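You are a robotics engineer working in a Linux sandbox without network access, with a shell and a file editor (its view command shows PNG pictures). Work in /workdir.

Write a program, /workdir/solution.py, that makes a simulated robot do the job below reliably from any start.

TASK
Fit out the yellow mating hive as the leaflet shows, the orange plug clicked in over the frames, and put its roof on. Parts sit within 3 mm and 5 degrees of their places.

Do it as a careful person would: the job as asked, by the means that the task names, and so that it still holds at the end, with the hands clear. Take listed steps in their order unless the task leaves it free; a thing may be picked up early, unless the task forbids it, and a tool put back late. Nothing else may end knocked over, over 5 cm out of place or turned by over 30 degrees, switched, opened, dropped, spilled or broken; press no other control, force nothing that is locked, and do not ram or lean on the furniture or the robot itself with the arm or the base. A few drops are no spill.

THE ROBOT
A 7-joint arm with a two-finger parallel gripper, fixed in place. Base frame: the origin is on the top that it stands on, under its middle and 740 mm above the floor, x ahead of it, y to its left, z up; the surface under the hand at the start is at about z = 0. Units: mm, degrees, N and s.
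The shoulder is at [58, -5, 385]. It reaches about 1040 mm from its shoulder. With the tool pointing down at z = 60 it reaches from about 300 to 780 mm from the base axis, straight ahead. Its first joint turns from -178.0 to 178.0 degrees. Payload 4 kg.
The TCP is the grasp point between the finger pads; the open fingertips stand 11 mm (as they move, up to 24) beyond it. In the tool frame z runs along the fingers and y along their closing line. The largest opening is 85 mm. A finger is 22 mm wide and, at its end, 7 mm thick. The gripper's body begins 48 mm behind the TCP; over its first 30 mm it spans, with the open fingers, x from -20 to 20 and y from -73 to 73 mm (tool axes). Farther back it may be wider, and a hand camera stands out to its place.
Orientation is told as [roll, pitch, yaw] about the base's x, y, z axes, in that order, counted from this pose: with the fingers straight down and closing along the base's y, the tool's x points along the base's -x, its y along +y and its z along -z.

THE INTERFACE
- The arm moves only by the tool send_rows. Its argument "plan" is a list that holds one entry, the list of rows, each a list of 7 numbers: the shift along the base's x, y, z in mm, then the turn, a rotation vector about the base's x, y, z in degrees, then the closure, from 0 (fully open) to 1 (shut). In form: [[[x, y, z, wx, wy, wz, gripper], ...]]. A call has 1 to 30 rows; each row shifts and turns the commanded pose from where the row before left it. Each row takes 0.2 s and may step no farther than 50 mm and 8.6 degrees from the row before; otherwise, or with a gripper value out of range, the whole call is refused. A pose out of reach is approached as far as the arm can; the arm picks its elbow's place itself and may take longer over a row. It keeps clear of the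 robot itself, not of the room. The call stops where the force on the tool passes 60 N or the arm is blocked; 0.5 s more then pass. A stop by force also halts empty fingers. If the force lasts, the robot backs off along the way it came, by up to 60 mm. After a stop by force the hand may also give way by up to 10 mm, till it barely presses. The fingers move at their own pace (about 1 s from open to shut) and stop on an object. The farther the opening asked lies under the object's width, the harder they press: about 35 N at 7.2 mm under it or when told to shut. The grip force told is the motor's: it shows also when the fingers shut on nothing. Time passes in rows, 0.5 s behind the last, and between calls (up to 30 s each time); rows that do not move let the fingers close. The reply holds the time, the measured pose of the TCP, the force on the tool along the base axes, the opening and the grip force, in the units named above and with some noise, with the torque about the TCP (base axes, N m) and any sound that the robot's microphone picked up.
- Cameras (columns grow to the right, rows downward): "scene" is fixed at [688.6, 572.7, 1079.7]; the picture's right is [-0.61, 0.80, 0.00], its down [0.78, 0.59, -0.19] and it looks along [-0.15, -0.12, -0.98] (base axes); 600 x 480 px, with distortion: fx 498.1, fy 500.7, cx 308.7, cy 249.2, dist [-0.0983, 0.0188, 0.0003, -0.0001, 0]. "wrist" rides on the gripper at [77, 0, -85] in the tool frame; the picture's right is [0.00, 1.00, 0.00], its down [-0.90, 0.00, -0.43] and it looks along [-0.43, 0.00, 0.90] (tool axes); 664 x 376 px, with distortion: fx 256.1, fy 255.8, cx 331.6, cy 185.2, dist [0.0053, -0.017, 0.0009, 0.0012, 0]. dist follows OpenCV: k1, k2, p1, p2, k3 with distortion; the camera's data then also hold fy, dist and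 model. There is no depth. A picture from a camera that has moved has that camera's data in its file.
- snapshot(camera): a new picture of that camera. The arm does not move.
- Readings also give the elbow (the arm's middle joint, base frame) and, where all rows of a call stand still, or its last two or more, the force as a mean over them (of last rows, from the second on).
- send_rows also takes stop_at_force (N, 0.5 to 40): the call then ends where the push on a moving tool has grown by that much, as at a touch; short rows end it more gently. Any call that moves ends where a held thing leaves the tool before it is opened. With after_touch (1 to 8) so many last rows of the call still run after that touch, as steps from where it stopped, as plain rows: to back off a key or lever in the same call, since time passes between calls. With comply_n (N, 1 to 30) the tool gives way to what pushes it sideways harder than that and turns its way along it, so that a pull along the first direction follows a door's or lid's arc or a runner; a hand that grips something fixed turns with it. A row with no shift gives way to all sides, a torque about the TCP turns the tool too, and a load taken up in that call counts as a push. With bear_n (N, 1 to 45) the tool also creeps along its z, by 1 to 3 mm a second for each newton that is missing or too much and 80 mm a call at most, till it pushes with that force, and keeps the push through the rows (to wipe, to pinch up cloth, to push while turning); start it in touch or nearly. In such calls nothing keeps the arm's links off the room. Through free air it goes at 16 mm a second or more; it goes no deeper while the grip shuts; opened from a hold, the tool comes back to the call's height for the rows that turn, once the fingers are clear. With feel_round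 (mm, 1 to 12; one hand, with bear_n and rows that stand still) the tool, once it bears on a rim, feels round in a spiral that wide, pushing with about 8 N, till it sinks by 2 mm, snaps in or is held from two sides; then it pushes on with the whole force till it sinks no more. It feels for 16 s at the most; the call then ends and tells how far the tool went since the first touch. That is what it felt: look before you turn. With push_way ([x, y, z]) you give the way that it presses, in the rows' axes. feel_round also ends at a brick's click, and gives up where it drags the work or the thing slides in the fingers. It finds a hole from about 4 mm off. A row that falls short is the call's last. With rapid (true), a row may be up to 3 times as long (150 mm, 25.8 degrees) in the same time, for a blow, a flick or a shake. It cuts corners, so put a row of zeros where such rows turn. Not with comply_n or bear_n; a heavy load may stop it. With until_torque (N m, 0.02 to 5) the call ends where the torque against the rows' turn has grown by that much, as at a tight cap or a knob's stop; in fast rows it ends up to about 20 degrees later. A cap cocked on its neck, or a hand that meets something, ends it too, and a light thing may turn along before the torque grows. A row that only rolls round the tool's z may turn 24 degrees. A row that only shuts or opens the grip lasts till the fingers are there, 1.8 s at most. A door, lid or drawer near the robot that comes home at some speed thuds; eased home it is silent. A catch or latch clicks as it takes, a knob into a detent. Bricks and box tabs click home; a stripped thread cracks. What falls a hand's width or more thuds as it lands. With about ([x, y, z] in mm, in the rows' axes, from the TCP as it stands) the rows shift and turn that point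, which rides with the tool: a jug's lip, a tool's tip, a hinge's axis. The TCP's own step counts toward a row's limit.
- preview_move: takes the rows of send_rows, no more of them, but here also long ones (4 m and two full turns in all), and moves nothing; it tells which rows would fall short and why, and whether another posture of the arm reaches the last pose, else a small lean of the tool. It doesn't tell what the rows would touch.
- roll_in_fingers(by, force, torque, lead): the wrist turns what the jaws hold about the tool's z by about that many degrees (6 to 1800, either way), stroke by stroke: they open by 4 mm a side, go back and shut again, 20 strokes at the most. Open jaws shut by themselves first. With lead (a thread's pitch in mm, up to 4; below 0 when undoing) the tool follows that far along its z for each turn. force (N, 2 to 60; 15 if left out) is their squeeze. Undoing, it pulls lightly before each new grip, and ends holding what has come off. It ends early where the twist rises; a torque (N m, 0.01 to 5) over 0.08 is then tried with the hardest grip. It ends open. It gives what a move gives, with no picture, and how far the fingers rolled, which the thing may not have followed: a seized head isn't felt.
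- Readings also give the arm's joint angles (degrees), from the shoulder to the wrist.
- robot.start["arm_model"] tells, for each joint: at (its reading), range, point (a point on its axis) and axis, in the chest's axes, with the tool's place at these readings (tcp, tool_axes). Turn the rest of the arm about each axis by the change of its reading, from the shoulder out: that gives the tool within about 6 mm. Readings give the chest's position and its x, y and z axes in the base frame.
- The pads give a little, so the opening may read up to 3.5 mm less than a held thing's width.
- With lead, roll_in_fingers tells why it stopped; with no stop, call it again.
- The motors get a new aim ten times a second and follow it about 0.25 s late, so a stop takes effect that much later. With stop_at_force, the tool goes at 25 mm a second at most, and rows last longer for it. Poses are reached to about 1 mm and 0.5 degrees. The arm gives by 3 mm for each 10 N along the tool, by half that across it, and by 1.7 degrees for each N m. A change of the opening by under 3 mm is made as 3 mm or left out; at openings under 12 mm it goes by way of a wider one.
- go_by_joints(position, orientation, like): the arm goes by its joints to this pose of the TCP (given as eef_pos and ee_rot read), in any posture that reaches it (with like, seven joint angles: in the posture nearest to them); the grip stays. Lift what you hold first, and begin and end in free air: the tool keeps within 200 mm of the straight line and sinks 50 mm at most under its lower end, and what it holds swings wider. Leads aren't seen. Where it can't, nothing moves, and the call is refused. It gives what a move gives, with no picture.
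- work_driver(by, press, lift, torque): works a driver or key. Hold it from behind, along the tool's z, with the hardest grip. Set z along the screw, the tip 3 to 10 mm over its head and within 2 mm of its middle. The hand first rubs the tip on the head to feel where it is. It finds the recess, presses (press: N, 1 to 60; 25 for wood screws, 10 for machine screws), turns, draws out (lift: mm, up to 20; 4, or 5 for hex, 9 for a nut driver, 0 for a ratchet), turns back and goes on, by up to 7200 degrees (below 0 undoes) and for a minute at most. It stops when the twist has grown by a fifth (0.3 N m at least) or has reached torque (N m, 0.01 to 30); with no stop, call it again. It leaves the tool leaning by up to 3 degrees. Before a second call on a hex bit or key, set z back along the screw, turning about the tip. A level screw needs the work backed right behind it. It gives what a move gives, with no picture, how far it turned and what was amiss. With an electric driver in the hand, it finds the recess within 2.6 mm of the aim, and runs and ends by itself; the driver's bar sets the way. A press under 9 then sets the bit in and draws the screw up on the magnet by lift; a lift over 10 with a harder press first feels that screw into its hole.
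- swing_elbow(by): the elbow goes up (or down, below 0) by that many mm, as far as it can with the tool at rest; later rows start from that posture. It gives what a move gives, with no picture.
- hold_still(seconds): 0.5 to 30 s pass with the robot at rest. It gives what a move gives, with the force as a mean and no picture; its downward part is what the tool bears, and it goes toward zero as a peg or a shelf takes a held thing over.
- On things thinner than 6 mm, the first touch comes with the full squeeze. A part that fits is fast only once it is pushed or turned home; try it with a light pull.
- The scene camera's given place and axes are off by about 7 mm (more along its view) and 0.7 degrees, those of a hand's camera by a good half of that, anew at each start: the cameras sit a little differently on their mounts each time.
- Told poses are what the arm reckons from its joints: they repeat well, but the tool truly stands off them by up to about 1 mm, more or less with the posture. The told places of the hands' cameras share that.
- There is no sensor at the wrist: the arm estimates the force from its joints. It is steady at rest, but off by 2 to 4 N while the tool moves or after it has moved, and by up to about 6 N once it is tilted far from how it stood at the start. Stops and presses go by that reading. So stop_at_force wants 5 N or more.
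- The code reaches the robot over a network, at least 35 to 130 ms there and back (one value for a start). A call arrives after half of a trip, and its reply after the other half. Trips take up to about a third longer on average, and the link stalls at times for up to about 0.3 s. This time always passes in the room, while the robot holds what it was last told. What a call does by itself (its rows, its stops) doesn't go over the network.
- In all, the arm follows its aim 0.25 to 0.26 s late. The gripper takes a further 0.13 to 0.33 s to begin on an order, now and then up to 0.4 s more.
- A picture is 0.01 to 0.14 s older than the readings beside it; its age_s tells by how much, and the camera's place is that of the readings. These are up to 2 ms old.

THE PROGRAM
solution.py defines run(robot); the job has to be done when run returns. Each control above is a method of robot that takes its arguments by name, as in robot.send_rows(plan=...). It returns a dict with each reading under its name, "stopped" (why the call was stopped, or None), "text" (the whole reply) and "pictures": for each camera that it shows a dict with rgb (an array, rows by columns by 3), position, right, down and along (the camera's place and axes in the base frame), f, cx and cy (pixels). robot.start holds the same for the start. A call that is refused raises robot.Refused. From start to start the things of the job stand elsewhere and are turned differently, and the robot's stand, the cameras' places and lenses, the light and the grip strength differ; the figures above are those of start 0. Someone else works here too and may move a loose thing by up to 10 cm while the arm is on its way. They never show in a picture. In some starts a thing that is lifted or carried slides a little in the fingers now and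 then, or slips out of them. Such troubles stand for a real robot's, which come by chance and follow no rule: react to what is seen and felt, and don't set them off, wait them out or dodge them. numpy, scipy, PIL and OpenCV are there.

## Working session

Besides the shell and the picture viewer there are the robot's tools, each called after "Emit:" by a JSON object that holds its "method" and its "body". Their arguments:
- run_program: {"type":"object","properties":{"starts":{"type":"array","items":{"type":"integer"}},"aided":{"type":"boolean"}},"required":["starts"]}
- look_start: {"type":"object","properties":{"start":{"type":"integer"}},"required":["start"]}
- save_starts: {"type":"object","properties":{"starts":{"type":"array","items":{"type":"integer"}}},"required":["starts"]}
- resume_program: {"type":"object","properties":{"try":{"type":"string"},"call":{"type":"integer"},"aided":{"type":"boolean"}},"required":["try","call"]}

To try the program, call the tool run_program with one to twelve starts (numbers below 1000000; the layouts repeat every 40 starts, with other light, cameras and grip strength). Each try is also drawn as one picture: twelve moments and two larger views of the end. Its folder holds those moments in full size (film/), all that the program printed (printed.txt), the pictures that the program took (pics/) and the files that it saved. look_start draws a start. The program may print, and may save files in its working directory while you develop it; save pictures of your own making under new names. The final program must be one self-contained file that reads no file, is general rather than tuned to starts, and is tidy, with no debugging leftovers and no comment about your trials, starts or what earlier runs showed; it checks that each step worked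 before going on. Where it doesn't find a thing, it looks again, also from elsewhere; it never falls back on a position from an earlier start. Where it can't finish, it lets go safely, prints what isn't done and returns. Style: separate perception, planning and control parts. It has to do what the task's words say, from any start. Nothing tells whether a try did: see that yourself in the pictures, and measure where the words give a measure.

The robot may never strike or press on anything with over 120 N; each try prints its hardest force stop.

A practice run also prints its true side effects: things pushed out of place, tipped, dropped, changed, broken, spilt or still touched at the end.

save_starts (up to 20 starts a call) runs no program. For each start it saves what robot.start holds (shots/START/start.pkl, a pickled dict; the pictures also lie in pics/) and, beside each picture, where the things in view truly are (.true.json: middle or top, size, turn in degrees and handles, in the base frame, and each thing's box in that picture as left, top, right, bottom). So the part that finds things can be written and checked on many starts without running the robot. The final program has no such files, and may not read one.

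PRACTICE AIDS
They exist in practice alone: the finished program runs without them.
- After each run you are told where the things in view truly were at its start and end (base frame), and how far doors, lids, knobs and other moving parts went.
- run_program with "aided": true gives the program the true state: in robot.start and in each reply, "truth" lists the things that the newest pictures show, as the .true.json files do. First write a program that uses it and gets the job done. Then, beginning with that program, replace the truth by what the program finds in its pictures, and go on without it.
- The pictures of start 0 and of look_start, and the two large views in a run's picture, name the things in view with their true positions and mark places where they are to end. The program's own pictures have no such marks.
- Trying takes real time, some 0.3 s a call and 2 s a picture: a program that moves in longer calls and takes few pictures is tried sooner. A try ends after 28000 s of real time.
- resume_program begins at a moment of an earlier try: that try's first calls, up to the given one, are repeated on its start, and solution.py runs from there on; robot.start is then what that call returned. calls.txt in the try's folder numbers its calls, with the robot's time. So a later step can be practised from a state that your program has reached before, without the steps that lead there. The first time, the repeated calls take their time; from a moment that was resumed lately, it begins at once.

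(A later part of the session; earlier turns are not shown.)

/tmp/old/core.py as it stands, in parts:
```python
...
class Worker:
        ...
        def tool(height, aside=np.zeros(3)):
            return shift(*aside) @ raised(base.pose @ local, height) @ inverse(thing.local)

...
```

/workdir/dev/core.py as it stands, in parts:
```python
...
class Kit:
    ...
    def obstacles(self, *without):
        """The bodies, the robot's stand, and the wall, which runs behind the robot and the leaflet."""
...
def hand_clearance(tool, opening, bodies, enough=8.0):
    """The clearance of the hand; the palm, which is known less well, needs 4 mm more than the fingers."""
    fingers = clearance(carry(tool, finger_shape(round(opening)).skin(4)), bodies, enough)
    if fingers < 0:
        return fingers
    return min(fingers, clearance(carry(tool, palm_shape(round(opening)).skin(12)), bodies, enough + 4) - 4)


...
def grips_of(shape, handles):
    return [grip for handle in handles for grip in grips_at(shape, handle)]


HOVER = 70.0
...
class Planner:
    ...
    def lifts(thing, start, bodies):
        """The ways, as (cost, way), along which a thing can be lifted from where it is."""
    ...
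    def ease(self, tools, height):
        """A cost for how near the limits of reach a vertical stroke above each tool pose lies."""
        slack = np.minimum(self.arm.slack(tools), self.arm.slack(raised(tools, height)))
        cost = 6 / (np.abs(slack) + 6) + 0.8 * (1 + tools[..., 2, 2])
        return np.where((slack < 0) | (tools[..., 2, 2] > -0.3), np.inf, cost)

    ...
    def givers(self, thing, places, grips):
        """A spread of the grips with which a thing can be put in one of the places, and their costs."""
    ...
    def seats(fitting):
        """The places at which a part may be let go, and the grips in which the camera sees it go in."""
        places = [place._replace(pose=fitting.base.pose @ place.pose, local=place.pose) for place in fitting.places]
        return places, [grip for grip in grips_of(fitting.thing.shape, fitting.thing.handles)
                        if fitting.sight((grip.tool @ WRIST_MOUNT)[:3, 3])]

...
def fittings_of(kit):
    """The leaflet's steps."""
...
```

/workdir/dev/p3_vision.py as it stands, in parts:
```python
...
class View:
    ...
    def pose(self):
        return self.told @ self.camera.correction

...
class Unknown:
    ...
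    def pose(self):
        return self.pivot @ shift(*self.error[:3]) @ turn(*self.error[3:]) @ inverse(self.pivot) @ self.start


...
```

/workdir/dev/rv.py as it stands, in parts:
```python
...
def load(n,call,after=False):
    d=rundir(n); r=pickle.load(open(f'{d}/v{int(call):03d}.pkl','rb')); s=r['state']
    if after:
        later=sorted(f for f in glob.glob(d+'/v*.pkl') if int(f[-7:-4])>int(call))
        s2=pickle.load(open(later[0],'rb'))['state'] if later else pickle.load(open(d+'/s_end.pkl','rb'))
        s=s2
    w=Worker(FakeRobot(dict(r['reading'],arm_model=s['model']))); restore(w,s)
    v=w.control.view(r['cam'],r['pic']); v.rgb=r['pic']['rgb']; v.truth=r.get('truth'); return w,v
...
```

Emit:
{"method": "run_program", "body": {"starts": [20,13,31,33], "aided": true}}

```text
start 20: the program ran to its end; ended at 843 s after 608 calls; force stops 0; side effects: none; picture: runs/024_start20/film.png
truly, at the start (base frame, mm): yellow mating hive middle [413.0, -456.0, 57.0], turned 102.0 degrees; little comb frame middle [548.0, -258.0, 51.0], turned 96.0 degrees; little comb frame middle [544.0, -218.0, 51.0], turned 96.0 degrees; little comb frame middle [540.0, -179.0, 51.0], turned 96.0 degrees; little comb frame middle [536.0, -139.0, 51.0], turned 96.0 degrees; white queen excluder middle [532.0, -101.0, 55.0], turned 96.0 degrees; red entrance gate middle [586.0, 36.0, 3.0], turned 22.0 degrees; blue bee feeder middle [334.0, -13.0, 45.0], turned -76.0 degrees; plywood crown board middle [264.0, -803.0, 12.0], turned -60.0 degrees; tin hive roof middle [506.0, -759.0, 31.0], turned 90.0 degrees; orange cell plug middle [479.0, 14.0, 14.0], turned 153.0 degrees; hive leaflet middle [98.0, -412.0, 133.0], turned 87.0 degrees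; wooden plug rest middle [295.0, -180.0, 12.0], turned 90.0 degrees
truly, at the end (base frame, mm): yellow mating hive middle [413.0, -456.0, 57.0], turned 102.0 degrees; red entrance gate middle [493.0, -493.0, 52.0], turned 102.0 degrees; tin hive roof middle [400.0, -460.0, 133.0], turned 102.0 degrees; hive leaflet middle [98.0, -412.0, 133.0], turned 87.0 degrees; wooden plug rest middle [295.0, -180.0, 12.0], turned 90.0 degrees; slotted frame holder middle [539.0, -163.0, 15.0], turned 96.0 degrees
[ 61   90s] TROUBLE it slipped out of the fingers
[ 64   93s]  > hunt gate
[454  615s] TROUBLE it slipped out of the fingers
[457  616s]  > hunt plug
[606  844s] END cpu 121 shots 94

start 13: the program ran to its end; ended at 880 s after 590 calls; force stops 0; side effects: none; picture: runs/024_start13/film.png
truly, at the start (base frame, mm): yellow mating hive middle [430.0, 441.0, 57.0], turned 92.0 degrees; little comb frame middle [253.0, 552.0, 51.0], turned -171.0 degrees; little comb frame middle [214.0, 546.0, 51.0], turned -171.0 degrees; little comb frame middle [174.0, 540.0, 51.0], turned -171.0 degrees; little comb frame middle [135.0, 534.0, 51.0], turned -171.0 degrees; white queen excluder middle [97.0, 528.0, 55.0], turned -171.0 degrees; red entrance gate middle [11.0, 586.0, 3.0], turned 107.0 degrees; blue bee feeder middle [247.0, 396.0, 45.0], turned 98.0 degrees; plywood crown board middle [829.0, 208.0, 12.0], turned 87.0 degrees; tin hive roof middle [755.0, 484.0, 31.0], turned -175.0 degrees; orange cell plug middle [471.0, 238.0, 14.0], turned 97.0 degrees; hive leaflet middle [505.0, 62.0, 133.0], turned -175.0 degrees
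truly, at the end (base frame, mm): yellow mating hive middle [430.0, 441.0, 57.0], turned 92.0 degrees; little comb frame middle [253.0, 552.0, 51.0], turned -171.0 degrees; little comb frame middle [214.0, 546.0, 51.0], turned -171.0 degrees; little comb frame middle [174.0, 540.0, 51.0], turned -171.0 degrees; little comb frame middle [135.0, 534.0, 51.0], turned -171.0 degrees; white queen excluder middle [97.0, 529.0, 55.0], turned -170.0 degrees; red entrance gate middle [89.0, 326.0, 10.0], turned -60.0 degrees; blue bee feeder middle [247.0, 396.0, 45.0], turned 98.0 degrees; plywood crown board middle [829.0, 208.0, 12.0], turned 87.0 degrees; tin hive roof middle [755.0, 484.0, 31.0], turned -175.0 degrees; orange cell plug middle [471.0, 238.0, 14.0], turned 97.0 degrees; wooden plug rest middle [230.0, 295.0, 12.0], turned 180.0 degrees; slotted frame holder middle [158.0, 538.0, 15.0], turned -171.0 degrees
[ 37   71s] TROUBLE it slipped out of the fingers
[ 40   73s]  > hunt gate
[ 49   86s]  > free gate
[ 79  134s]  > free gate
[108  174s]  > free gate
[136  214s]  > free gate
[164  254s]  > free gate
[192  293s]  > free gate
[221  333s]  > free gate
[250  373s]  > free gate
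[279  413s]  > free gate
[292  435s] TROUBLE it slipped out of the fingers
[295  438s]  > hunt gate
[304  449s]  > free gate
[333  494s]  > free gate
[364  539s]  > free gate
[394  581s]  > free gate
[422  621s]  > free gate
[452  664s]  > free gate
[482  709s]  > free gate
[497  736s] TROUBLE it slipped out of the fingers
[500  738s]  > hunt gate
[510  751s]  > free gate
[538  797s]  > free gate
[566  842s]  > free gate
Stopped: it slipped out of the fingers. Not done: gate, feeder, excluder, frame 1, frame 2, frame 3, frame 4, check of the inside, crown board, plug, roof.
[590  880s] END cpu 185 shots 88

start 31: the program ran to its end; ended at 375 s after 219 calls; force stops 0; side effects: none; picture: runs/024_start31/film.png
truly, at the start (base frame, mm): yellow mating hive middle [500.0, -383.0, 57.0], turned 96.0 degrees; little comb frame middle [552.0, -176.0, 51.0], turned 96.0 degrees; little comb frame middle [548.0, -136.0, 51.0], turned 96.0 degrees; little comb frame middle [543.0, -96.0, 51.0], turned 96.0 degrees; little comb frame middle [539.0, -56.0, 51.0], turned 96.0 degrees; white queen excluder middle [535.0, -19.0, 55.0], turned 96.0 degrees; red entrance gate middle [551.0, -228.0, 3.0], turned -87.0 degrees; blue bee feeder middle [272.0, -407.0, 45.0], turned -130.0 degrees; plywood crown board middle [287.0, -807.0, 12.0], turned 38.0 degrees; tin hive roof middle [539.0, -716.0, 31.0], turned 92.0 degrees; orange cell plug middle [429.0, -56.0, 14.0], turned 42.0 degrees; hive leaflet middle [65.0, -413.0, 133.0], turned 92.0 degrees; wooden plug rest middle [295.0, -130.0, 12.0], turned 90.0 degrees
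truly, at the end (base frame, mm): yellow mating hive middle [500.0, -421.0, 57.0], turned 96.0 degrees; little comb frame middle [552.0, -175.0, 51.0], turned 96.0 degrees; little comb frame middle [548.0, -136.0, 51.0], turned 96.0 degrees; little comb frame middle [543.0, -96.0, 51.0], turned 96.0 degrees; little comb frame middle [539.0, -56.0, 51.0], turned 96.0 degrees; white queen excluder middle [496.0, -447.0, 15.0], turned -174.0 degrees; red entrance gate middle [575.0, -465.0, 52.0], turned 96.0 degrees; blue bee feeder middle [478.0, -345.0, 57.0], turned -85.0 degrees; plywood crown board middle [287.0, -807.0, 12.0], turned 38.0 degrees; tin hive roof middle [539.0, -716.0, 31.0], turned 92.0 degrees; orange cell plug middle [429.0, -56.0, 14.0], turned 42.0 degrees; wooden plug rest middle [295.0, -130.0, 12.0], turned 90.0 degrees; slotted frame holder middle [541.0, -80.0, 15.0], turned 96.0 degrees; hive leaflet middle [65.0, -413.0, 133.0], turned 92.0 degrees
[ 20   32s]  > shunt gate
[ 41   89s]  > shunt gate
[206  351s] TROUBLE it slipped out of the fingers
[209  352s]  > hunt excluder
[218  364s]  > free excluder
Stopped: the excluder cannot be got at. Not done: excluder, frame 1, frame 2, frame 3, frame 4, check of the inside, crown board, plug, roof.
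[219  375s] END cpu 127 shots 37

start 33: the program ran to its end; ended at 1313 s after 682 calls; force stops 0; side effects: none; picture: runs/024_start33/film.png
truly, at the start (base frame, mm): yellow mating hive middle [578.0, -211.0, 57.0], turned -26.0 degrees; little comb frame middle [533.0, 28.0, 51.0], turned 128.0 degrees; little comb frame middle [508.0, 59.0, 51.0], turned 128.0 degrees; little comb frame middle [483.0, 91.0, 51.0], turned 128.0 degrees; little comb frame middle [459.0, 122.0, 51.0], turned 128.0 degrees; white queen excluder middle [435.0, 152.0, 55.0], turned 128.0 degrees; red entrance gate middle [649.0, 6.0, 3.0], turned -57.0 degrees; blue bee feeder middle [308.0, 40.0, 45.0], turned 50.0 degrees; plywood crown board middle [778.0, -518.0, 12.0], turned -38.0 degrees; tin hive roof middle [904.0, -365.0, 31.0], turned 141.0 degrees; orange cell plug middle [365.0, 233.0, 14.0], turned -161.0 degrees; hive leaflet middle [270.0, -344.0, 133.0], turned 141.0 degrees; wooden plug rest middle [301.0, -95.0, 12.0], turned 135.0 degrees
truly, at the end (base frame, mm): yellow mating hive middle [578.0, -211.0, 57.0], turned -26.0 degrees; little comb frame middle [542.0, 19.0, 50.0], turned 128.0 degrees; little comb frame middle [500.0, 69.0, 50.0], turned 128.0 degrees; little comb frame middle [483.0, 91.0, 51.0], turned 128.0 degrees; little comb frame middle [459.0, 122.0, 51.0], turned 128.0 degrees; white queen excluder middle [671.0, -21.0, 3.0], turned 143.0 degrees; red entrance gate middle [501.0, -251.0, 52.0], turned -26.0 degrees; blue bee feeder middle [655.0, -231.0, 57.0], turned 154.0 degrees; plywood crown board middle [778.0, -518.0, 12.0], turned -38.0 degrees; tin hive roof middle [904.0, -365.0, 31.0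], turned 141.0 degrees; orange cell plug middle [365.0, 233.0, 14.0], turned -161.0 degrees; slotted frame holder middle [474.0, 103.0, 15.0], turned 128.0 degrees; wooden plug rest middle [301.0, -95.0, 12.0], turned 135.0 degrees
[157  239s] TROUBLE it slipped out of the fingers
[160  240s]  > hunt excluder
[243  421s]  > free excluder
[255  447s]  > hunt excluder
[264  458s]  > free excluder
[275  485s]  > hunt excluder
[287  501s]  > free excluder
[299  529s]  > hunt excluder
[310  548s]  > free excluder
[323  577s]  > hunt excluder
[335  598s]  > free excluder
[346  627s]  > hunt excluder
[359  648s]  > free excluder
[372  678s]  > hunt excluder
[384  699s]  > free excluder
[396  730s]  > hunt excluder
[409  750s]  > free excluder
[421  782s]  > hunt excluder
[434  803s]  > free excluder
[447  834s]  > hunt excluder
[459  853s]  > free excluder
[470  881s]  > hunt excluder
[483  903s]  > free excluder
[495  932s]  > hunt excluder
[507  946s]  > free excluder
[518  977s]  > hunt excluder
[532 1001s]  > free excluder
[544 1030s]  > hunt excluder
[556 1044s]  > free excluder
[570 1085s]  > hunt excluder
[581 1106s]  > free excluder
[592 1136s]  > hunt excluder
[605 1150s]  > free excluder
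[616 1181s]  > hunt excluder
[625 1194s]  > free excluder
[637 1223s]  > hunt excluder
[649 1237s]  > free excluder
[662 1268s]  > hunt excluder
[672 1282s]  > free excluder
Stopped: it slipped out of the fingers. Not done: excluder, frame 1, frame 2, frame 3, frame 4, check of the inside, crown board, plug, roof.
[682 1313s] END cpu 347 shots 121
```

```bash
cd /workdir/dev; cat /tmp/t25.txt | tail -16 | cut -c1-160; cat lg.sh; ./lg.sh 24.13 20 140 200 | grep -v ' track [a-z ]* S ' | head -70
```

```text
18.7 frame 1 6s [('frame 1', array([ 0.51, -0.07, -0.3 ]))] LOST []
18.7 frame 3 4s [('frame 3', array([-0.07, -0.23,  0.23])), ('frame 4', array([-1.12, -0.44,  0.57]))] LOST []
18.7 gate 4s [('frame 2', array([-0.27, -0.77,  0.19])), ('frame 4', array([-0.89, -0.57,  0.03])), ('gate', array([-0.04, -0.42, -0.37]))] LOST []
18.9 excluder 5s [('excluder', array([-0.37,  0.06, -0.12]))] LOST []
18.9 frame 3 17s [('frame 1', array([ 0.04, -0.4 ,  0.49])), ('frame 2', array([ 0.04, -0.13,  0.56])), ('frame 3', array([0.1 , 0.25, 0.07]))] LOST []
18.9 feeder 4s [('feeder', array([ 0.28, -0.67, -0.39]))] LOST []
18.9 crown board 3s [('crown board', array([-0.54, -0.43, -0.87]))] LOST []
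18.10 excluder 4s [('excluder', array([-0.23,  0.09,  0.18]))] LOST []
18.10 frame 1 7s [('frame 1', array([0.31, 0.84, 1.16]))] LOST []
18.10 frame 3 5s [('frame 3', array([-0.4 ,  0.27,  1.16]))] LOST []
18.10 plug 9s [('plug', array([-0.18, -0.06, -0.14]))] LOST []
18.10 crown board 6s [('crown board', array([-0.62,  0.11,  0.  ]))] LOST []
18.11 crown board 2s [('crown board', array([-0.25,  0.13,  0.34]))] LOST []
#!/bin/bash
# lg.sh run from to : condensed log between two call numbers
f=$(ls -d /workdir/runs/$(printf %03d ${1%.*})_start${1#*.})/log.txt
awk -v a=$2 -v b=$3 '{s=substr($0,2,4)+0} s>=a && s<=b' $f | grep -v -E "track.*True sh 0\.[7-9].*moved [0-2]\.[0-9] [0-1]\.[0-9]" | sed -E 's/ +/ /g; s/\[ /[/g; s/\.0? / /g' | cut -c1-${4:-170}
[22 42s] swing [1.4 -0.3 2.6 0 -1.3 -0.4 0.8]
[26 51s] track rack W True sh 0.60 n 216 moved 0.7 0.2 
[26 51s] track excluder W True sh 0.54 n 226 moved 0.9 0.5 local [98.4 0.5 102.6 0.1 0.3 0.2] TRUE[-0.3 -0.1 -0.4] 
[34 62s] set_opening width 50.1 F [0.2, 0.3, 0.5] 
[35 65s] > lay_down 
[37 66s] ! send_rows {} stopped in row 23: the held thing left the tool ['heard: thud'] F [-0.6, 2.2, 0.8] z 171.2
[37 71s] TROUBLE it slipped out of the fingers
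[37 71s] > doubt gate
[40 73s] > hunt gate
[40 73s] > examine 
[43 76s] track hive W None sh 0.00 n 0 moved 0 0 TRUE[-1.1 0.2 0 ] 
[43 76s] track feeder W None sh 0.00 n 0 moved 0 0 TRUE[0.5 0.1 0 ] 
[43 76s] track crown board W None sh 0.00 n 0 moved 0 0 TRUE[-4.8 1.1 -0 ] 
[43 76s] track rack W True sh 0.43 n 95 moved 1.4 0.4 
[43 76s] track roof W None sh 0.00 n 0 moved 0 0 TRUE[-2.4 -0.2 -0 ] 
[43 76s] track plug W None sh 0.00 n 0 moved 0 0 TRUE[-1.7 -1.3 0.2] 
[46 81s] track rack W True sh 0.39 n 44 moved 0.6 0.4 
[46 81s] track leaflet W None sh 0.00 n 0 moved 0 0 
[46 81s] track plug W True sh 0.62 n 30 moved 2.2 1.5 TRUE[-1.5 0.8 0.2] 
[49 86s] track crown board W None sh 0.00 n 0 moved 0 0 TRUE[-2.1 1 0.1] 
[49 86s] track rack W False sh 0.30 n 53 moved 0 0 
[49 86s] track roof W None sh 0.00 n 0 moved 0 0 TRUE[-4 0.4 -0 ] 
[49 86s] track leaflet W True sh 0.95 n 164 moved 5.9 0.4 
[49 86s] track plug W None sh 0.00 n 0 moved 0 0 TRUE[-1.5 0.8 0.2] 
[49 86s] seek gate sh 0.88 n 334 at [29.5 493 14.6] up [0.2, -0.98, 0.0] TRUE[-0.5 -0 -0.6] (2.0s)
[49 86s] track rack W True sh 0.59 n 66 moved 0.3 0.3 
[49 86s] plan gate None 
[49 86s] stage gate None (1.6s)
[49 86s] plan gate None 
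[49 86s] stage gate None (1.7s)
[49 86s] > free gate
[49 86s] clear_away gate cost 4.7 w26 gc1 tw0 open 34/38 way [0 0 1.] tilt 15->10 entry 30 
[49 86s] > pinch gate
[61 111s] set_opening width 26 F [-0.4, -0.6, 0.6] 
[62 113s] > lay_down 
[67 120s] gauge gate True pick 0 sh 0.93 dpart [0.1 3.6 1.3 3.7 0.1 0.1] in hive [-133.4 351 26.1 -65.8 68.1 -72.7] TRUE[-0.2 0.1 0.1] 
[76 131s] > inspect gate
[79 134s] find gate W sh 0.85 n 166 [68.1 333.7 9.4] 
[79 134s] plan gate None 
[79 134s] stage gate None 
[79 134s] plan gate None 
[79 134s] stage gate None (1.5s)
[79 134s] > free gate
[79 134s] clear_away gate cost 4.4 w26 gc1 tw0 open 44/38 way [0 0 1.] tilt 10->10 entry 30 
[79 134s] > pinch gate
[91 154s] set_opening width 26 F [0.3, -0.3, 0.7] 
[92 156s] > lay_down 
[95 159s] gauge gate True pick 0 sh 0.93 dpart [0.2 0.3 0.3 0.1 0.2 -0 ] in hive [-124.7 327.1 30.5 -83.1 40.7 -40.3] TRUE[-1 -0.9 0.2] 
[104 170s] > inspect gate
[108 174s] find gate W sh 0.91 n 160 [67 333.6 9.4] 
[108 174s] plan gate None 
[108 174s] stage gate None (1.5s)
[108 174s] plan gate None 
[108 174s] stage gate None (1.5s)
[108 174s] > free gate
[108 174s] clear_away gate cost 4.6 w26 gc1 tw0 open 44/38 way [0 0 1.] tilt 10->10 entry 30 
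[108 174s] > pinch gate
[120 194s] set_opening width 26 F [0.2, 1.1, 1.4] 
[121 196s] > lay_down 
[124 199s] gauge gate True pick 0 sh 0.93 dpart [0.2 0.2 0.1 0.5 0.1 -0 ] in hive [-102.1 313.6 29.8 -89 9.9 -9.6] TRUE[-0.1 -1.5 -0.5] 
[129 204s] ! send_rows {'stop_at_force': 6} stopped in row 6: touch [] F [1.7, -0.5, 2.1] z 30.7
[133 211s] > inspect gate
[136 214s] find gate W sh 0.96 n 152 [67.5 333 9.2] 
[136 214s] plan gate None 
[136 214s] stage gate None (1.6s)
[136 214s] plan gate None 
[136 214s] stage gate None (1.6s)
[136 214s] > free gate
[136 214s] clear_away gate cost 4.6 w26 gc1 tw0 open 44/38 way [0 0 1.] tilt 10->10 entry 30 
[136 214s] > pinch gate
```

View /workdir/runs/024_start13/film.png

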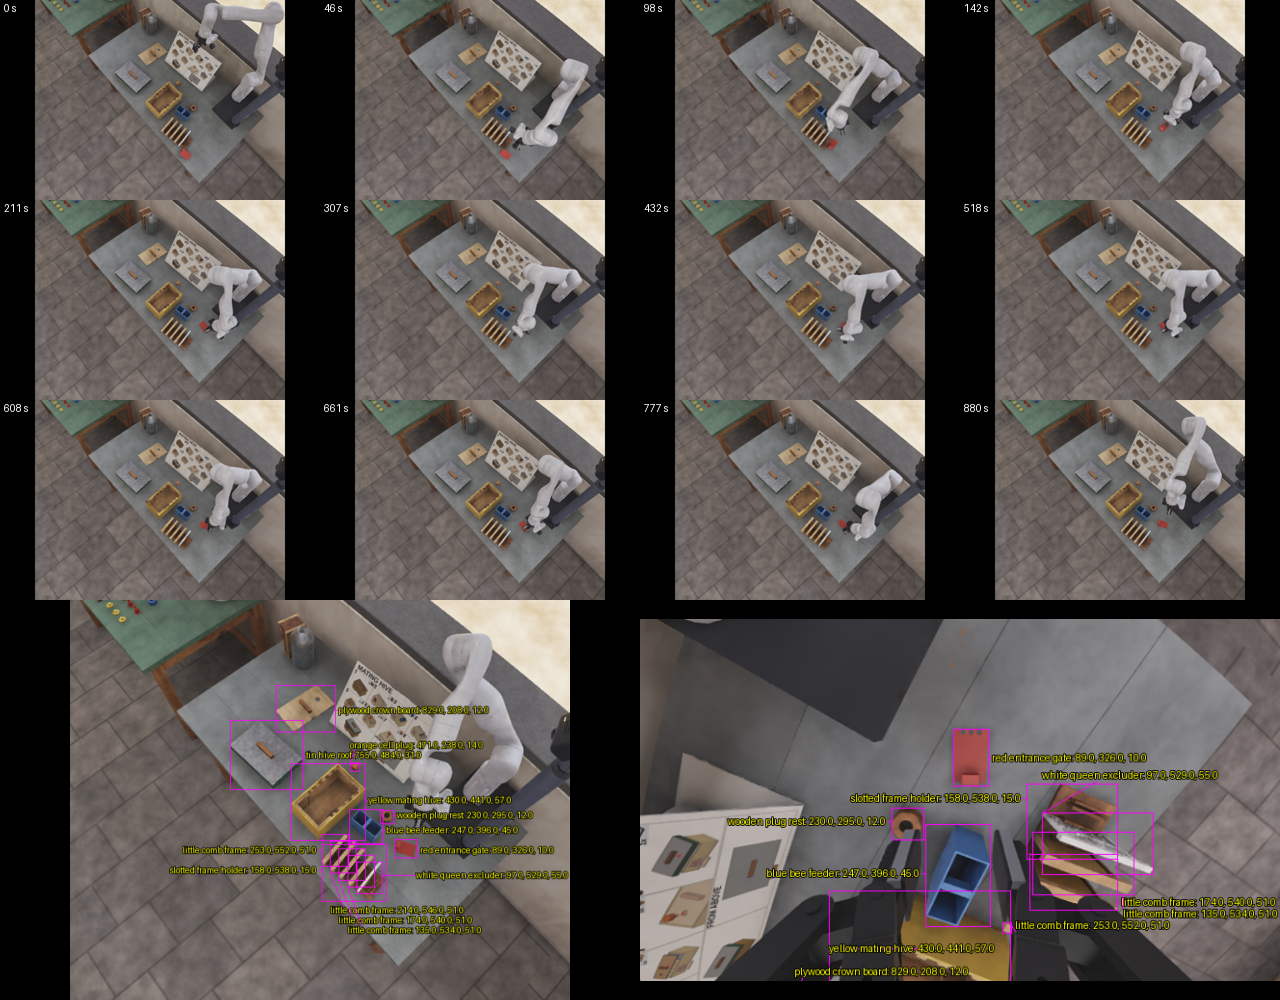

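```bash
cd /workdir/dev; ./lg.sh 24.33 140 300 200 | grep -v ' track ' | head -70; echo; ./lg.sh 24.31 190 300 200 | grep -v ' track '
```

```text
[141 212s] swing [-0.8 0.2 -1.3 0 0.4 -0.6 0.3]
[142 215s] swing [-1.5 0.2 -2.1 0.1 0.8 -0.7 -0.3]
[143 218s] swing [-2.1 0.2 -2.6 -0.2 0.5 0.1 -0.6]
[154 233s] set_opening width 7.9 F [0.7, 0.9, 0.1] 
[155 235s] > insert excluder
[157 237s] ! send_rows {} stopped in row 7: the held thing left the tool ['heard: thud'] F [0.3, 0.1, 0.0] z 252.5
[157 239s] TROUBLE it slipped out of the fingers
[157 239s] > doubt excluder
[160 240s] > hunt excluder
[160 240s] > examine 
[170 253s] seek excluder none (2.3s)
[174 268s] seek excluder none (2.6s)
[177 276s] seek excluder none (3.2s)
[177 276s] > examine 
[188 294s] seek excluder none (2.1s)
[190 307s] feel off [0.1 -0.3 2.6 -0.1 0.3 -0.2] slack 194 
[194 309s] seek excluder sh 0.32 n 285 at [621.2 -14.3 54.1] up [0.69, 0.73, 0.01] TRUE[1.8 -0.7 -51.1] (3.5s)
[198 319s] seek excluder sh 0.34 n 276 at [629 1.8 44.7] up [0.74, 0.66, 0.11] TRUE[-6 -16.8 -41.7] (4.1s)
[198 319s] > examine 
[208 338s] seek excluder none (2.2s)
[213 353s] seek excluder sh 0.27 n 152 at [613.4 12.7 42.6] up [0.63, -0.08, -0.78] TRUE[9.6 -27.7 -39.6] (2.8s)
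[216 362s] seek excluder none (2.9s)
[219 370s] > examine 
[229 384s] seek excluder none (2.2s)
[233 393s] seek excluder none (2.7s)
[237 409s] seek excluder none (3.2s)
[239 415s] find excluder S sh 0.84 n 31 [621.8 -15.7 3.1] (2.8s)
[239 415s] > inspect excluder
[243 421s] find excluder W sh 0.95 n 203 [622.8 -15.8 2.9] 
[243 421s] plan excluder None 
[243 421s] plan excluder None 
[243 421s] > free excluder
[243 421s] clear_away excluder None 
[243 421s] rake (array([642.8, -15.8, 27.8]), array([682.8, -15.8, 27.8])) 
[244 432s] set_opening width 0 F [1.0, 0.1, -0.1] 
[249 436s] ! send_rows {'stop_at_force': 5} stopped in row 11: touch [] F [0.2, 0.1, 2.2] z 27.7
[255 447s] > hunt excluder
[255 447s] > examine 
[264 458s] seek excluder sh 0.93 n 497 at [658.2 -16 3.7] up [1.0, -0.01, 0.01] TRUE[-0.2 1 -0.7] (2.1s)
[264 458s] plan excluder None 
[264 458s] plan excluder None 
[264 458s] > free excluder
[264 458s] clear_away excluder None 
[264 458s] rake (array([672.3, -30.2, 27.9]), array([700.6, -58.5, 27.9])) 
[265 470s] set_opening width 0 F [1.0, -0.3, 0.9] 
[270 476s] ! send_rows {'stop_at_force': 5} stopped in row 11: touch [] F [0.9, -0.8, 1.5] z 27.2
[275 485s] > hunt excluder
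[275 485s] > examine 
[287 501s] seek excluder sh 0.87 n 458 at [685.8 -43.2 3.7] up [-1.0, 0.01, 0.01] TRUE[0.2 0.2 -0.7] (2.2s)
[287 501s] plan excluder None 
[287 501s] plan excluder None 
[287 501s] > free excluder
[287 501s] clear_away excluder None 
[287 501s] rake (array([671.7, -29.1, 28.8]), array([643.4, -0.8, 28.8])) 
[288 513s] set_opening width 0 F [0.8, 0.3, -0.5] 
[294 519s] ! send_rows {'stop_at_force': 5} stopped in row 12: touch [] F [1.4, 0.7, 1.3] z 28.3
[299 529s] > hunt excluder
[299 529s] > examine 

[202 343s] set_opening width 8.1 F [-2.1, -0.2, 1.2] 
[203 345s] > insert excluder
[206 350s] ! send_rows {} stopped in row 1: the held thing left the tool [] F [-2.7, -0.9, 1.0] z 241.9
[206 351s] TROUBLE it slipped out of the fingers
[206 351s] > doubt excluder
[209 352s] > hunt excluder
[209 352s] > examine 
[218 364s] seek excluder sh 0.89 n 246 at [496.4 -446.7 16.9] up [1.0, 0.04, 0.02] TRUE[-0.4 -0.3 -1.9] (2.8s)
[218 364s] plan excluder None 
[218 364s] plan excluder None 
[218 364s] > free excluder
[218 364s] clear_away excluder None 
[218 364s] rake None 
[219 375s] END cpu 127 shots 37
```

View /workdir/runs/024_start33/film.png

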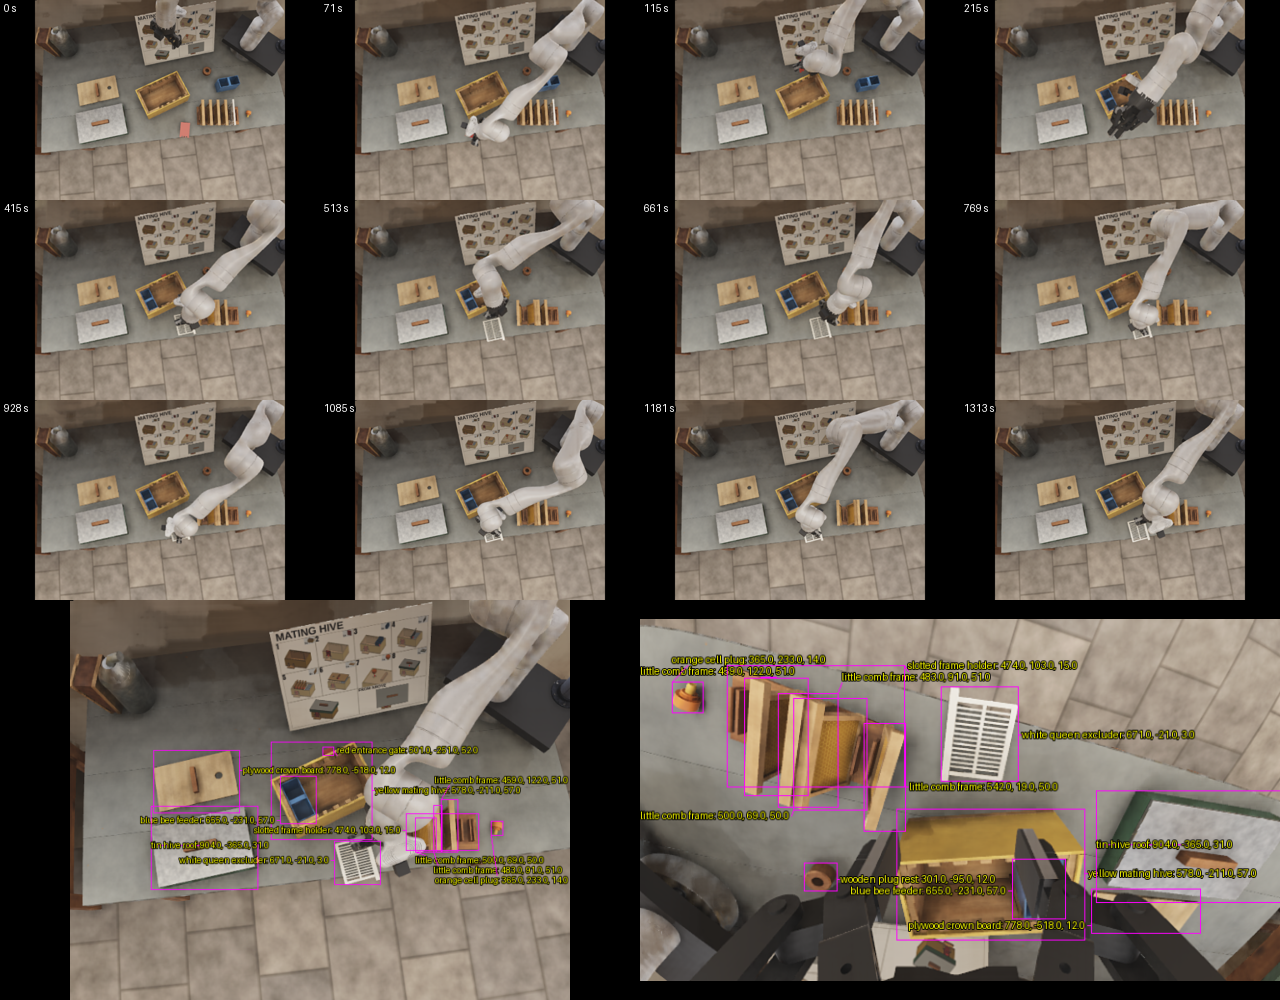

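```bash
cd /workdir/dev; which gcc cc clang g++; cat /tmp/dry0.txt | cut -c1-200; cat rv.py | head -40; cat t29.py; cat tv.py
```

```text
0 [63s]  |gate stage 14s
1 [92s]  |plug stage 39s
2 [68s]  |gate stage 5s |crown board stage 34s
3 [53s]  |gate stage 20s
4 [43s]  |gate stage 10s |plug stage 19s
5 [27s]  |roof LIMIT[ 37.  57.   8.  70.  73.  -8. -75.]travel.follow.move. 2s
6 [35s]  |gate stage 10s
7 [24s] 
8 [20s] 
9 [52s]  |gate swing* swing* swing* swing* 4s |plug stage 29s
10 [70s]  |plug stage 45s
11 [47s]  |plug stage 24s
12 [55s]  |gate stage LIMIT[ 62.  58. -91. 105.  58.  97. 175.]pinch.travel.travel. 8s |plug stage 30s
13 [63s]  |gate stage 8s |plug stage 39s
14 [58s]  |gate stage 7s |plug stage 29s
15 [81s]  |gate stage 20s |crown board stage 5s |plug stage 34s
16 [41s] 
17 [110s]  |gate shunt stage 69s |frame 4 shunt 26s
18 [62s]  |gate stage 9s |crown board stage 8s |plug stage 18s
19 [51s]  |gate stage 15s
20 [70s]  |gate stage 17s |plug stage 34s
21 [19s] 
22 [36s]  |gate stage 11s
23 [65s]  |gate stage 18s |plug stage 30s
24 [27s] 
25 [44s]  |gate stage 15s |crown board stage 6s
26 [41s] 
27 [54s]  |gate stage 15s |plug stage 18s
28 [28s]  |gate unknown
29 [86s]  |gate stage 22s |plug stage 44s
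30 [83s]  |gate stage 7s |crown board stage 13s |plug stage 35s
31 [77s]  |gate shunt stage 61s
32 [68s]  |gate stage 9s |plug stage 38s
33 [70s]  |gate stage 12s |plug stage 39s
34 [65s]  |gate stage 7s |plug stage 41s
35 [56s]  |gate stage 7s |crown board stage 13s |plug stage 23s
36 [40s]  |plug stage 19s
37 [19s] 
38 [160s]  |gate shunt stage 119s |plug stage 22s |roof TROUBLE(there is no free way) 5s
39 [34s]  |gate stage 11s
# replay helpers: saved snapshots of a try
from tv import *
import os,zlib
def rundir(n):
    a=str(n).split('.'); return glob.glob(f'/workdir/runs/{int(a[0]):03d}_start'+(a[1] if len(a)>1 else '*'))[0]
class FakeRobot:
    def __init__(s,r): s.start=r
def load(n,call,after=False):
    d=rundir(n); r=pickle.load(open(f'{d}/v{int(call):03d}.pkl','rb')); s=r['state']
    if after:
        later=sorted(f for f in glob.glob(d+'/v*.pkl') if int(f[-7:-4])>int(call))
        s2=pickle.load(open(later[0],'rb'))['state'] if later else pickle.load(open(d+'/s_end.pkl','rb'))
        s=s2
    w=Worker(FakeRobot(dict(r['reading'],arm_model=s['model']))); restore(w,s)
    v=w.control.view(r['cam'],r['pic']); v.rgb=r['pic']['rgb']; v.truth=r.get('truth'); return w,v
def restore(w,s):
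    k=w.kit; allt=k.things+[k.hand]
    if len(s['things'])<len(k.things): allt=k.things[:len(s['things'])]+[k.hand]
    for t,(l,c,*m) in zip(k.things,s['things']): t.local,t.carrier=l,None if c is None else allt[c]; t.sure,t.last=m or (True,None)
    k.bench=s['bench']
    for t,x in zip(k.things,s.get('seats',[t.seat if t.carrier is k.rack else None for t in k.things])): t.seat=x
    for n,(e,g,*c) in s['cams'].items(): m=w.control.cameras[n]; m.error[:]=e; m.greys=g; m.calibrated=c[0] if c else e.any(); m.correct()
    [setattr(allt[i],'hints',p) for i,p in s.get('hints',{}).items()]; [w.control.cameras[n].palette.__setitem__(slice(None),np.frombuffer(zlib.decompress(p),np.float16).reshape((-1,)+SHADES)) for n,p in s.get('pal',{}).items()]; w.held=None if s['held'] is None else allt[s['held']]
def thing_of(k,name): return k.frames[int(name[-1])-1] if name[-1].isdigit() else getattr(k,name)
def where(t): return t.centre if t.known else carry(t.last,t.shape.centre)
def crop(v,im,point,half,s):
    u=(v.project(np.array(point,float))+.5)*s; h=int(half*s); im=np.pad(im,((h,h),(h,h),(0,0)))
    a,b=np.clip(u.astype(int),0,np.array(im.shape[1::-1])-2*h); return im[b:b+2*h,a:a+2*h]
def save(ims,cols,name='a.png'):
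    h=max(i.shape[0] for i in ims); w=max(i.shape[1] for i in ims)
    ims=[np.pad(i,((0,h-i.shape[0]),(0,w-i.shape[1]),(0,0))) for i in ims]
    while len(ims)%cols: ims.append(np.zeros_like(ims[0]))
    cv2.imwrite('/workdir/view/'+name,np.vstack([np.hstack(ims[i:i+cols]) for i in range(0,len(ims),cols)]))
if __name__=='__main__':
    # rv.py run scale cols thing|- half calls...   (suffix a: state after, r: raw)
    n,s,cols,name,half=sys.argv[1],float(sys.argv[2]),int(sys.argv[3]),sys.argv[4],int(sys.argv[5]); ims=[]
    for c in sys.argv[6:]:
        if ':' in c: n,c=c.split(':')
        w,v=load(n,c.rstrip('argt'),'a' in c)
        if 'g' in c: print(c,w.kit.gauge(v,w.held),w.held.local[:3,3])
# plan for saved fallen poses
from rv import *
def case(f):
    c=pickle.load(open(f,'rb')); w,v=load(c['run'],c['call']); k=w.kit
    for x,(l,ca) in zip(k.things,c['poses']): x.local,x.carrier=l,None if ca is None else k.things[ca]
    t=k.things[c['i']]
    for x in k.parts:
        if x is not t and k.over_hive(x): x.local=None
    return w,v,t,[f for f in fittings_of(k) if f.thing is t][0]
if __name__=='__main__':
  for f in sys.argv[1:]:
    w,v,t,fi=case(f); t0=time.time(); P=w.planner; how='choose'; p=P.choose(fi,t.handles+t.spares)
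    if p is None: how='away'; p=P.clear_away(t)
    print(f[6:],t.name,how,p and (round(float(p.cost),1),p.grip.width,p.grip.pinch.round(),round(float(p.grip.cost),1),p.taking.way,'direct' if p.place.local is not None else p.place.pose[2,:3]),f'{time.time()-t0:.0f}s',flush=True)
    if p is None: r=P.rake(t,w.control.pose); print('   rake',r and (r[0][:3,3],r[0][:3,2],r[1][:3,3]),f'{time.time()-t0:.0f}s')
import pickle,json,time,sys,glob
from core import *
import meas
np.set_printoptions(precision=2,suppress=True,linewidth=170)
def hand(tool,w): return [(finger_shape(round(w)),tool),(palm_shape(round(w)),tool)]
def xview(run,name,cam,camname='wrist'):
    p=meas.load(run,name,camname); r=pickle.load(open(f'/workdir/runs/{run}/x_{name}.pkl','rb')); w=r.get('gripper_width',85)
    v=View(p,cam,hand(p['tool'],w)[:1],p['tool'] if camname=='wrist' else None); v.rgb=p['rgb']; v.name=p['name']; v.p=p; v.w=w
    return v
GATE_LYING=shift(z=2.9)@turn(x=75.56)
def true_things(th):
    out=[]
    for t in th:
        n=t['name'].split()[-1]; c=t['centre']; Z=turn(z=t['yaw']); P=shift(*c)@Z
        if n=='hive': out.append((n,HIVE,P@shift(0,15,-57)))
        if n=='frame': out.append((n,FRAME,P@shift(z=43)))
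        if n=='excluder': out+= [(n,EXCLUDER,P@shift(z=47.3)),('rack',RACK,P@shift(-98,0,-c[2]))]
        if n=='gate': out.append((n,GATE,shift(c[0],c[1],3.5)@Z@turn(x=75.56)@shift(0,9.5,-40)))
        if n=='feeder': out.append((n,FEEDER,P@shift(z=-45)))
        if n=='board': out.append((n,BOARD,P@shift(z=-c[2])))
        if n=='roof': out.append((n,ROOF,P@shift(z=-31)))
        if n=='plug': out.append((n,PLUG,P@turn(y=90)@shift(z=1.5)))
        if n=='rest': out.append((n,REST,P@shift(z=-12)))
        if n=='leaflet': out.append((n,LEAFLET,P@shift(0,-103,-133)@LEAFLET_LEAN))
    return out
def draw(v,bodies,others=(),s=2,rgb=None):
    im=cv2.resize((v.rgb if rgb is None else rgb)[:,:,::-1],None,fx=s,fy=s,interpolation=cv2.INTER_CUBIC)
    for i,(sh,P) in enumerate(bodies):
        o=Outline(v,sh,P,[b for j,b in enumerate(bodies) if j!=i]+list(others)+v.robot,spacing=8/s)
        if not len(o.uv): continue
        d,m=o.match(v,2.)
        for uv,dd,mm in zip(o.uv,d,m):
            cv2.circle(im,tuple(int(a) for a in np.round((uv+.5)*s-.5)),1,(255,0,255) if mm<.1 else (0,255,0) if abs(dd)<.6 else (0,0,255),-1)
    return im
def wire(v,bodies,im,s,col=(0,255,255)):
    for sh,P in bodies:
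        pts,_=Outline.edge_points(sh,carry(inverse(P),v.pose[:3,3]),1.0)
        for uv in v.project(carry(P,pts)):
            a,b=np.round((uv+.5)*s-.5).astype(int)
            if 0<=a<im.shape[1] and 0<=b<im.shape[0]: im[b,a]=col
    return im
A,B=meas.A,meas.B
def shot(i,camname='scene'):
    r=pickle.load(open(f'/workdir/shots/{i}/start.pkl','rb')); p=r['pictures'][camname]; tool=pose_of_reading(r)
    cam=Camera([7,7,10,.7,.7,.7] if camname=='scene' else [3,3,3,.4,.4,.4])
    v=View(p,cam,hand(tool,85) if camname=='scene' else hand(tool,85)[:1],tool if camname=='wrist' else None); v.rgb=p['rgb']; v.r=r
    return v,true_things(json.load(open(f'/workdir/shots/{i}/pics/000_{camname}.true.json'))['things'])
def true_kit(i):
    r=pickle.load(open(f'/workdir/shots/{i}/start.pkl','rb')); K=Kinematics(r['arm_model'],np.array(r['chest position']))
    th={}
    for c in ('wrist','scene'):
        for n,s,P in true_things(json.load(open(f'/workdir/shots/{i}/pics/000_{c}.true.json'))['things']): th[n]=P
    k=Kit()
    if 'leaflet' not in th:
        v,_=shot(i); k.hive.pose=th['hive']; th['leaflet']=k.find(v,k.leaflet,(k.hive.centre[:2],520)).pose
    for t in k.things[:9]:
        n=t.name.split()[-1]
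        if n in th: t.pose=th[n]
    if k.plug.known:
        P=k.plug.pose; k.plug.pose=P
    return k,K,r
def places(k,t,j=0):
    H=k.hive.pose
    if t is k.gate: return [Place(H@shift(GATE_X,-74.35,GUIDE_TOP-d)@turn(x=np.degrees(.8/d)),d+12,12/d) for d in (22,17,13,10,7)]
    if t is k.plug: return [Place(H@shift(HOLE_X,0,LEDGE+5)@turn(z=a),30) for a in range(0,360,30)]
    loc,e={k.feeder:(shift(FEEDER_X,0,FLOOR),116),k.excluder:(shift(EXCLUDER_X,0,LEDGE),114),k.board:(shift(z=LEDGE),25),k.roof:(shift(z=98),45)}.get(t,(shift(FRAME_X[j],0,LEDGE),105))
    return [Place(H@loc@turn(z=a),e) for a in range(0,360,t.period)]which: no gcc in (/usr/local/sbin:/usr/local/bin:/usr/sbin:/usr/bin:/sbin:/bin)
which: no cc in (/usr/local/sbin:/usr/local/bin:/usr/sbin:/usr/bin:/sbin:/bin)
which: no clang in (/usr/local/sbin:/usr/local/bin:/usr/sbin:/usr/bin:/sbin:/bin)
which: no g++ in (/usr/local/sbin:/usr/local/bin:/usr/sbin:/usr/bin:/sbin:/bin)
```

```bash
cd /workdir/dev; export OMP_NUM_THREADS=1; cat > t40.py <<'E'
from rv import *
w,v=load('24.33',243,True); k=w.kit; P=w.planner; t=k.excluder
print(t.pose.round(2), t.known)
bodies=k.obstacles(t); ways=P.lifts(t,t.pose,bodies); print(ways)
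G=grips_of(t.shape,t.handles+t.spares); n=0
rows=[]
for g in G:
    T=t.pose@g.before
    if T[2,2]<-0.3:
        rows.append((float(P.ease(T,HOVER)),hand_clearance(T,g.width,[]),hand_clearance(T,g.width,bodies),g.width,np.degrees(np.arccos(-T[2,2])),*g.pinch,g.cost))
rows=np.array(rows); print(len(G),len(rows)); print(rows[np.argsort(-rows[:,1])][:14])
w,v=load('24.13',79,True); k=w.kit; P=w.planner; t=k.gate; f=fittings_of(k)[0]
places,grips=P.seats(f); gv=P.givers(t,places,grips); print(t.pose.round(2),w.control.arm.reach)
for g,c in zip(*gv): print(g.width,g.pinch,'dir in gate',g.tool[:3,2],'cost',round(c,1))
E
python t40.py
```

```text
Traceback (most recent call last):
  File "/workdir/dev/t40.py", line 3, in <module>
    print(t.pose.round(2), t.known)
          ^^^^^^^^^^^^
AttributeError: 'NoneType' object has no attribute 'round'
```

```bash
cd /workdir/dev; export OMP_NUM_THREADS=1; ls ../runs/024_start33/v2[3-7]* ../runs/024_start13/v0[7-9]*; sed -i "s/load('24.33',243,True)/load('24.33',264,True)/" t40.py; sed -i "s/^print(t.pose.round(2), t.known)/t.pose=t.pose if t.known else t.last; print(t.pose.round(2))/" t40.py; python t40.py
```

```text
../runs/024_start13/v076.pkl
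../runs/024_start13/v079.pkl
../runs/024_start13/v083.pkl
../runs/024_start13/v095.pkl
../runs/024_start33/v233.pkl
../runs/024_start33/v237.pkl
../runs/024_start33/v239.pkl
../runs/024_start33/v243.pkl
../runs/024_start33/v255.pkl
../runs/024_start33/v258.pkl
../runs/024_start33/v261.pkl
../runs/024_start33/v264.pkl
../runs/024_start33/v275.pkl
../runs/024_start33/v279.pkl
[[  0.02   0.63  -0.78 621.39]
 [ -0.01   0.78   0.63  13.58]
 [  1.    -0.     0.02   4.24]
 [  0.     0.     0.     1.  ]]
[(0.0, array([0., 0., 1.])), (1.5, array([1., 0., 1.])), (1.5, array([0.71, 0.71, 1.  ])), (1.5, array([ 0.71, -0.71,  1.  ]))]
2282 68
[[  0.22   1.21  -9.69  10.    40.02   2.2  -64.6   -5.     3.13]
 [  0.22   1.21  -9.51  10.    40.02   2.2  -64.6   -5.     3.13]
 [   inf   1.21   1.21  10.    40.02   2.2   64.6   -5.     3.13]
 [   inf   1.21   1.21  10.    40.02   2.2   64.6   -5.     3.13]
 [  0.32   0.11  -9.41  10.    50.01   1.24 -64.67  -5.     2.47]
 [   inf   0.11   0.11  10.    50.01   1.24  64.67  -5.     2.47]
 [  0.14  -0.01  -0.01  10.    30.03   1.69 -63.13  -5.     2.02]
 [  0.14  -0.01  -0.01  10.    30.03   1.69 -63.13  -5.     2.02]
 [   inf  -0.01  -0.01  10.    30.03   1.48  63.01  -5.     2.11]
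 [   inf  -0.01  -0.01  10.    30.03   1.48  63.01  -5.     2.11]
 [  0.55  -0.18  -0.18  10.    70.01   0.96 -65.67  -5.     2.86]
 [  0.55  -0.18  -0.18  10.    70.01   0.96 -65.67  -5.     2.86]
 [   inf  -0.18  -0.18  10.    70.01   0.96  65.67  -5.     2.86]
 [   inf  -0.18  -0.18  10.    70.01   0.96  65.67  -5.     2.86]]
[[  1.     0.     0.    67.94]
 [ -0.     0.     1.   293.67]
 [  0.    -1.     0.    -0.16]
 [  0.     0.     0.     1.  ]] 728.136125645059
50 [-0.   -1.59 72.1 ] dir in gate [-0.   -0.42 -0.91] cost 5.8
50 [-0.   -1.55 70.45] dir in gate [-0.   -0.57 -0.82] cost 5.2
50 [ 0.   -1.43 70.9 ] dir in gate [-0.   -0.5  -0.87] cost 5.9
50 [ 0.   -1.46 71.73] dir in gate [-0.   -0.34 -0.94] cost 6.3
50 [ 0.   -1.48 73.57] dir in gate [ 0.    0.17 -0.98] cost 5.9
50 [-0.   -1.61 73.71] dir in gate [ 0.    0.34 -0.94] cost 5.5
50 [ 0.   -1.44 74.06] dir in gate [ 0.    0.26 -0.97] cost 5.7
50 [-0.   -1.62 77.05] dir in gate [ 0.    0.42 -0.91] cost 5.5
50 [ 0.  -1.5 76. ] dir in gate [ 0.    0.09 -1.  ] cost 5.7
50 [ 0.  -1.5 76. ] dir in gate [-0.   -0.09 -1.  ] cost 6.4
50 [-0.   -1.73 77.56] dir in gate [-0.   -0.17 -0.98] cost 6.1
50 [-0.   -1.59 77.58] dir in gate [-0.   -0.26 -0.97] cost 6.2
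50 [ 0.  -1.5 75. ] dir in gate [ 0.  0. -1.] cost 6.3
```

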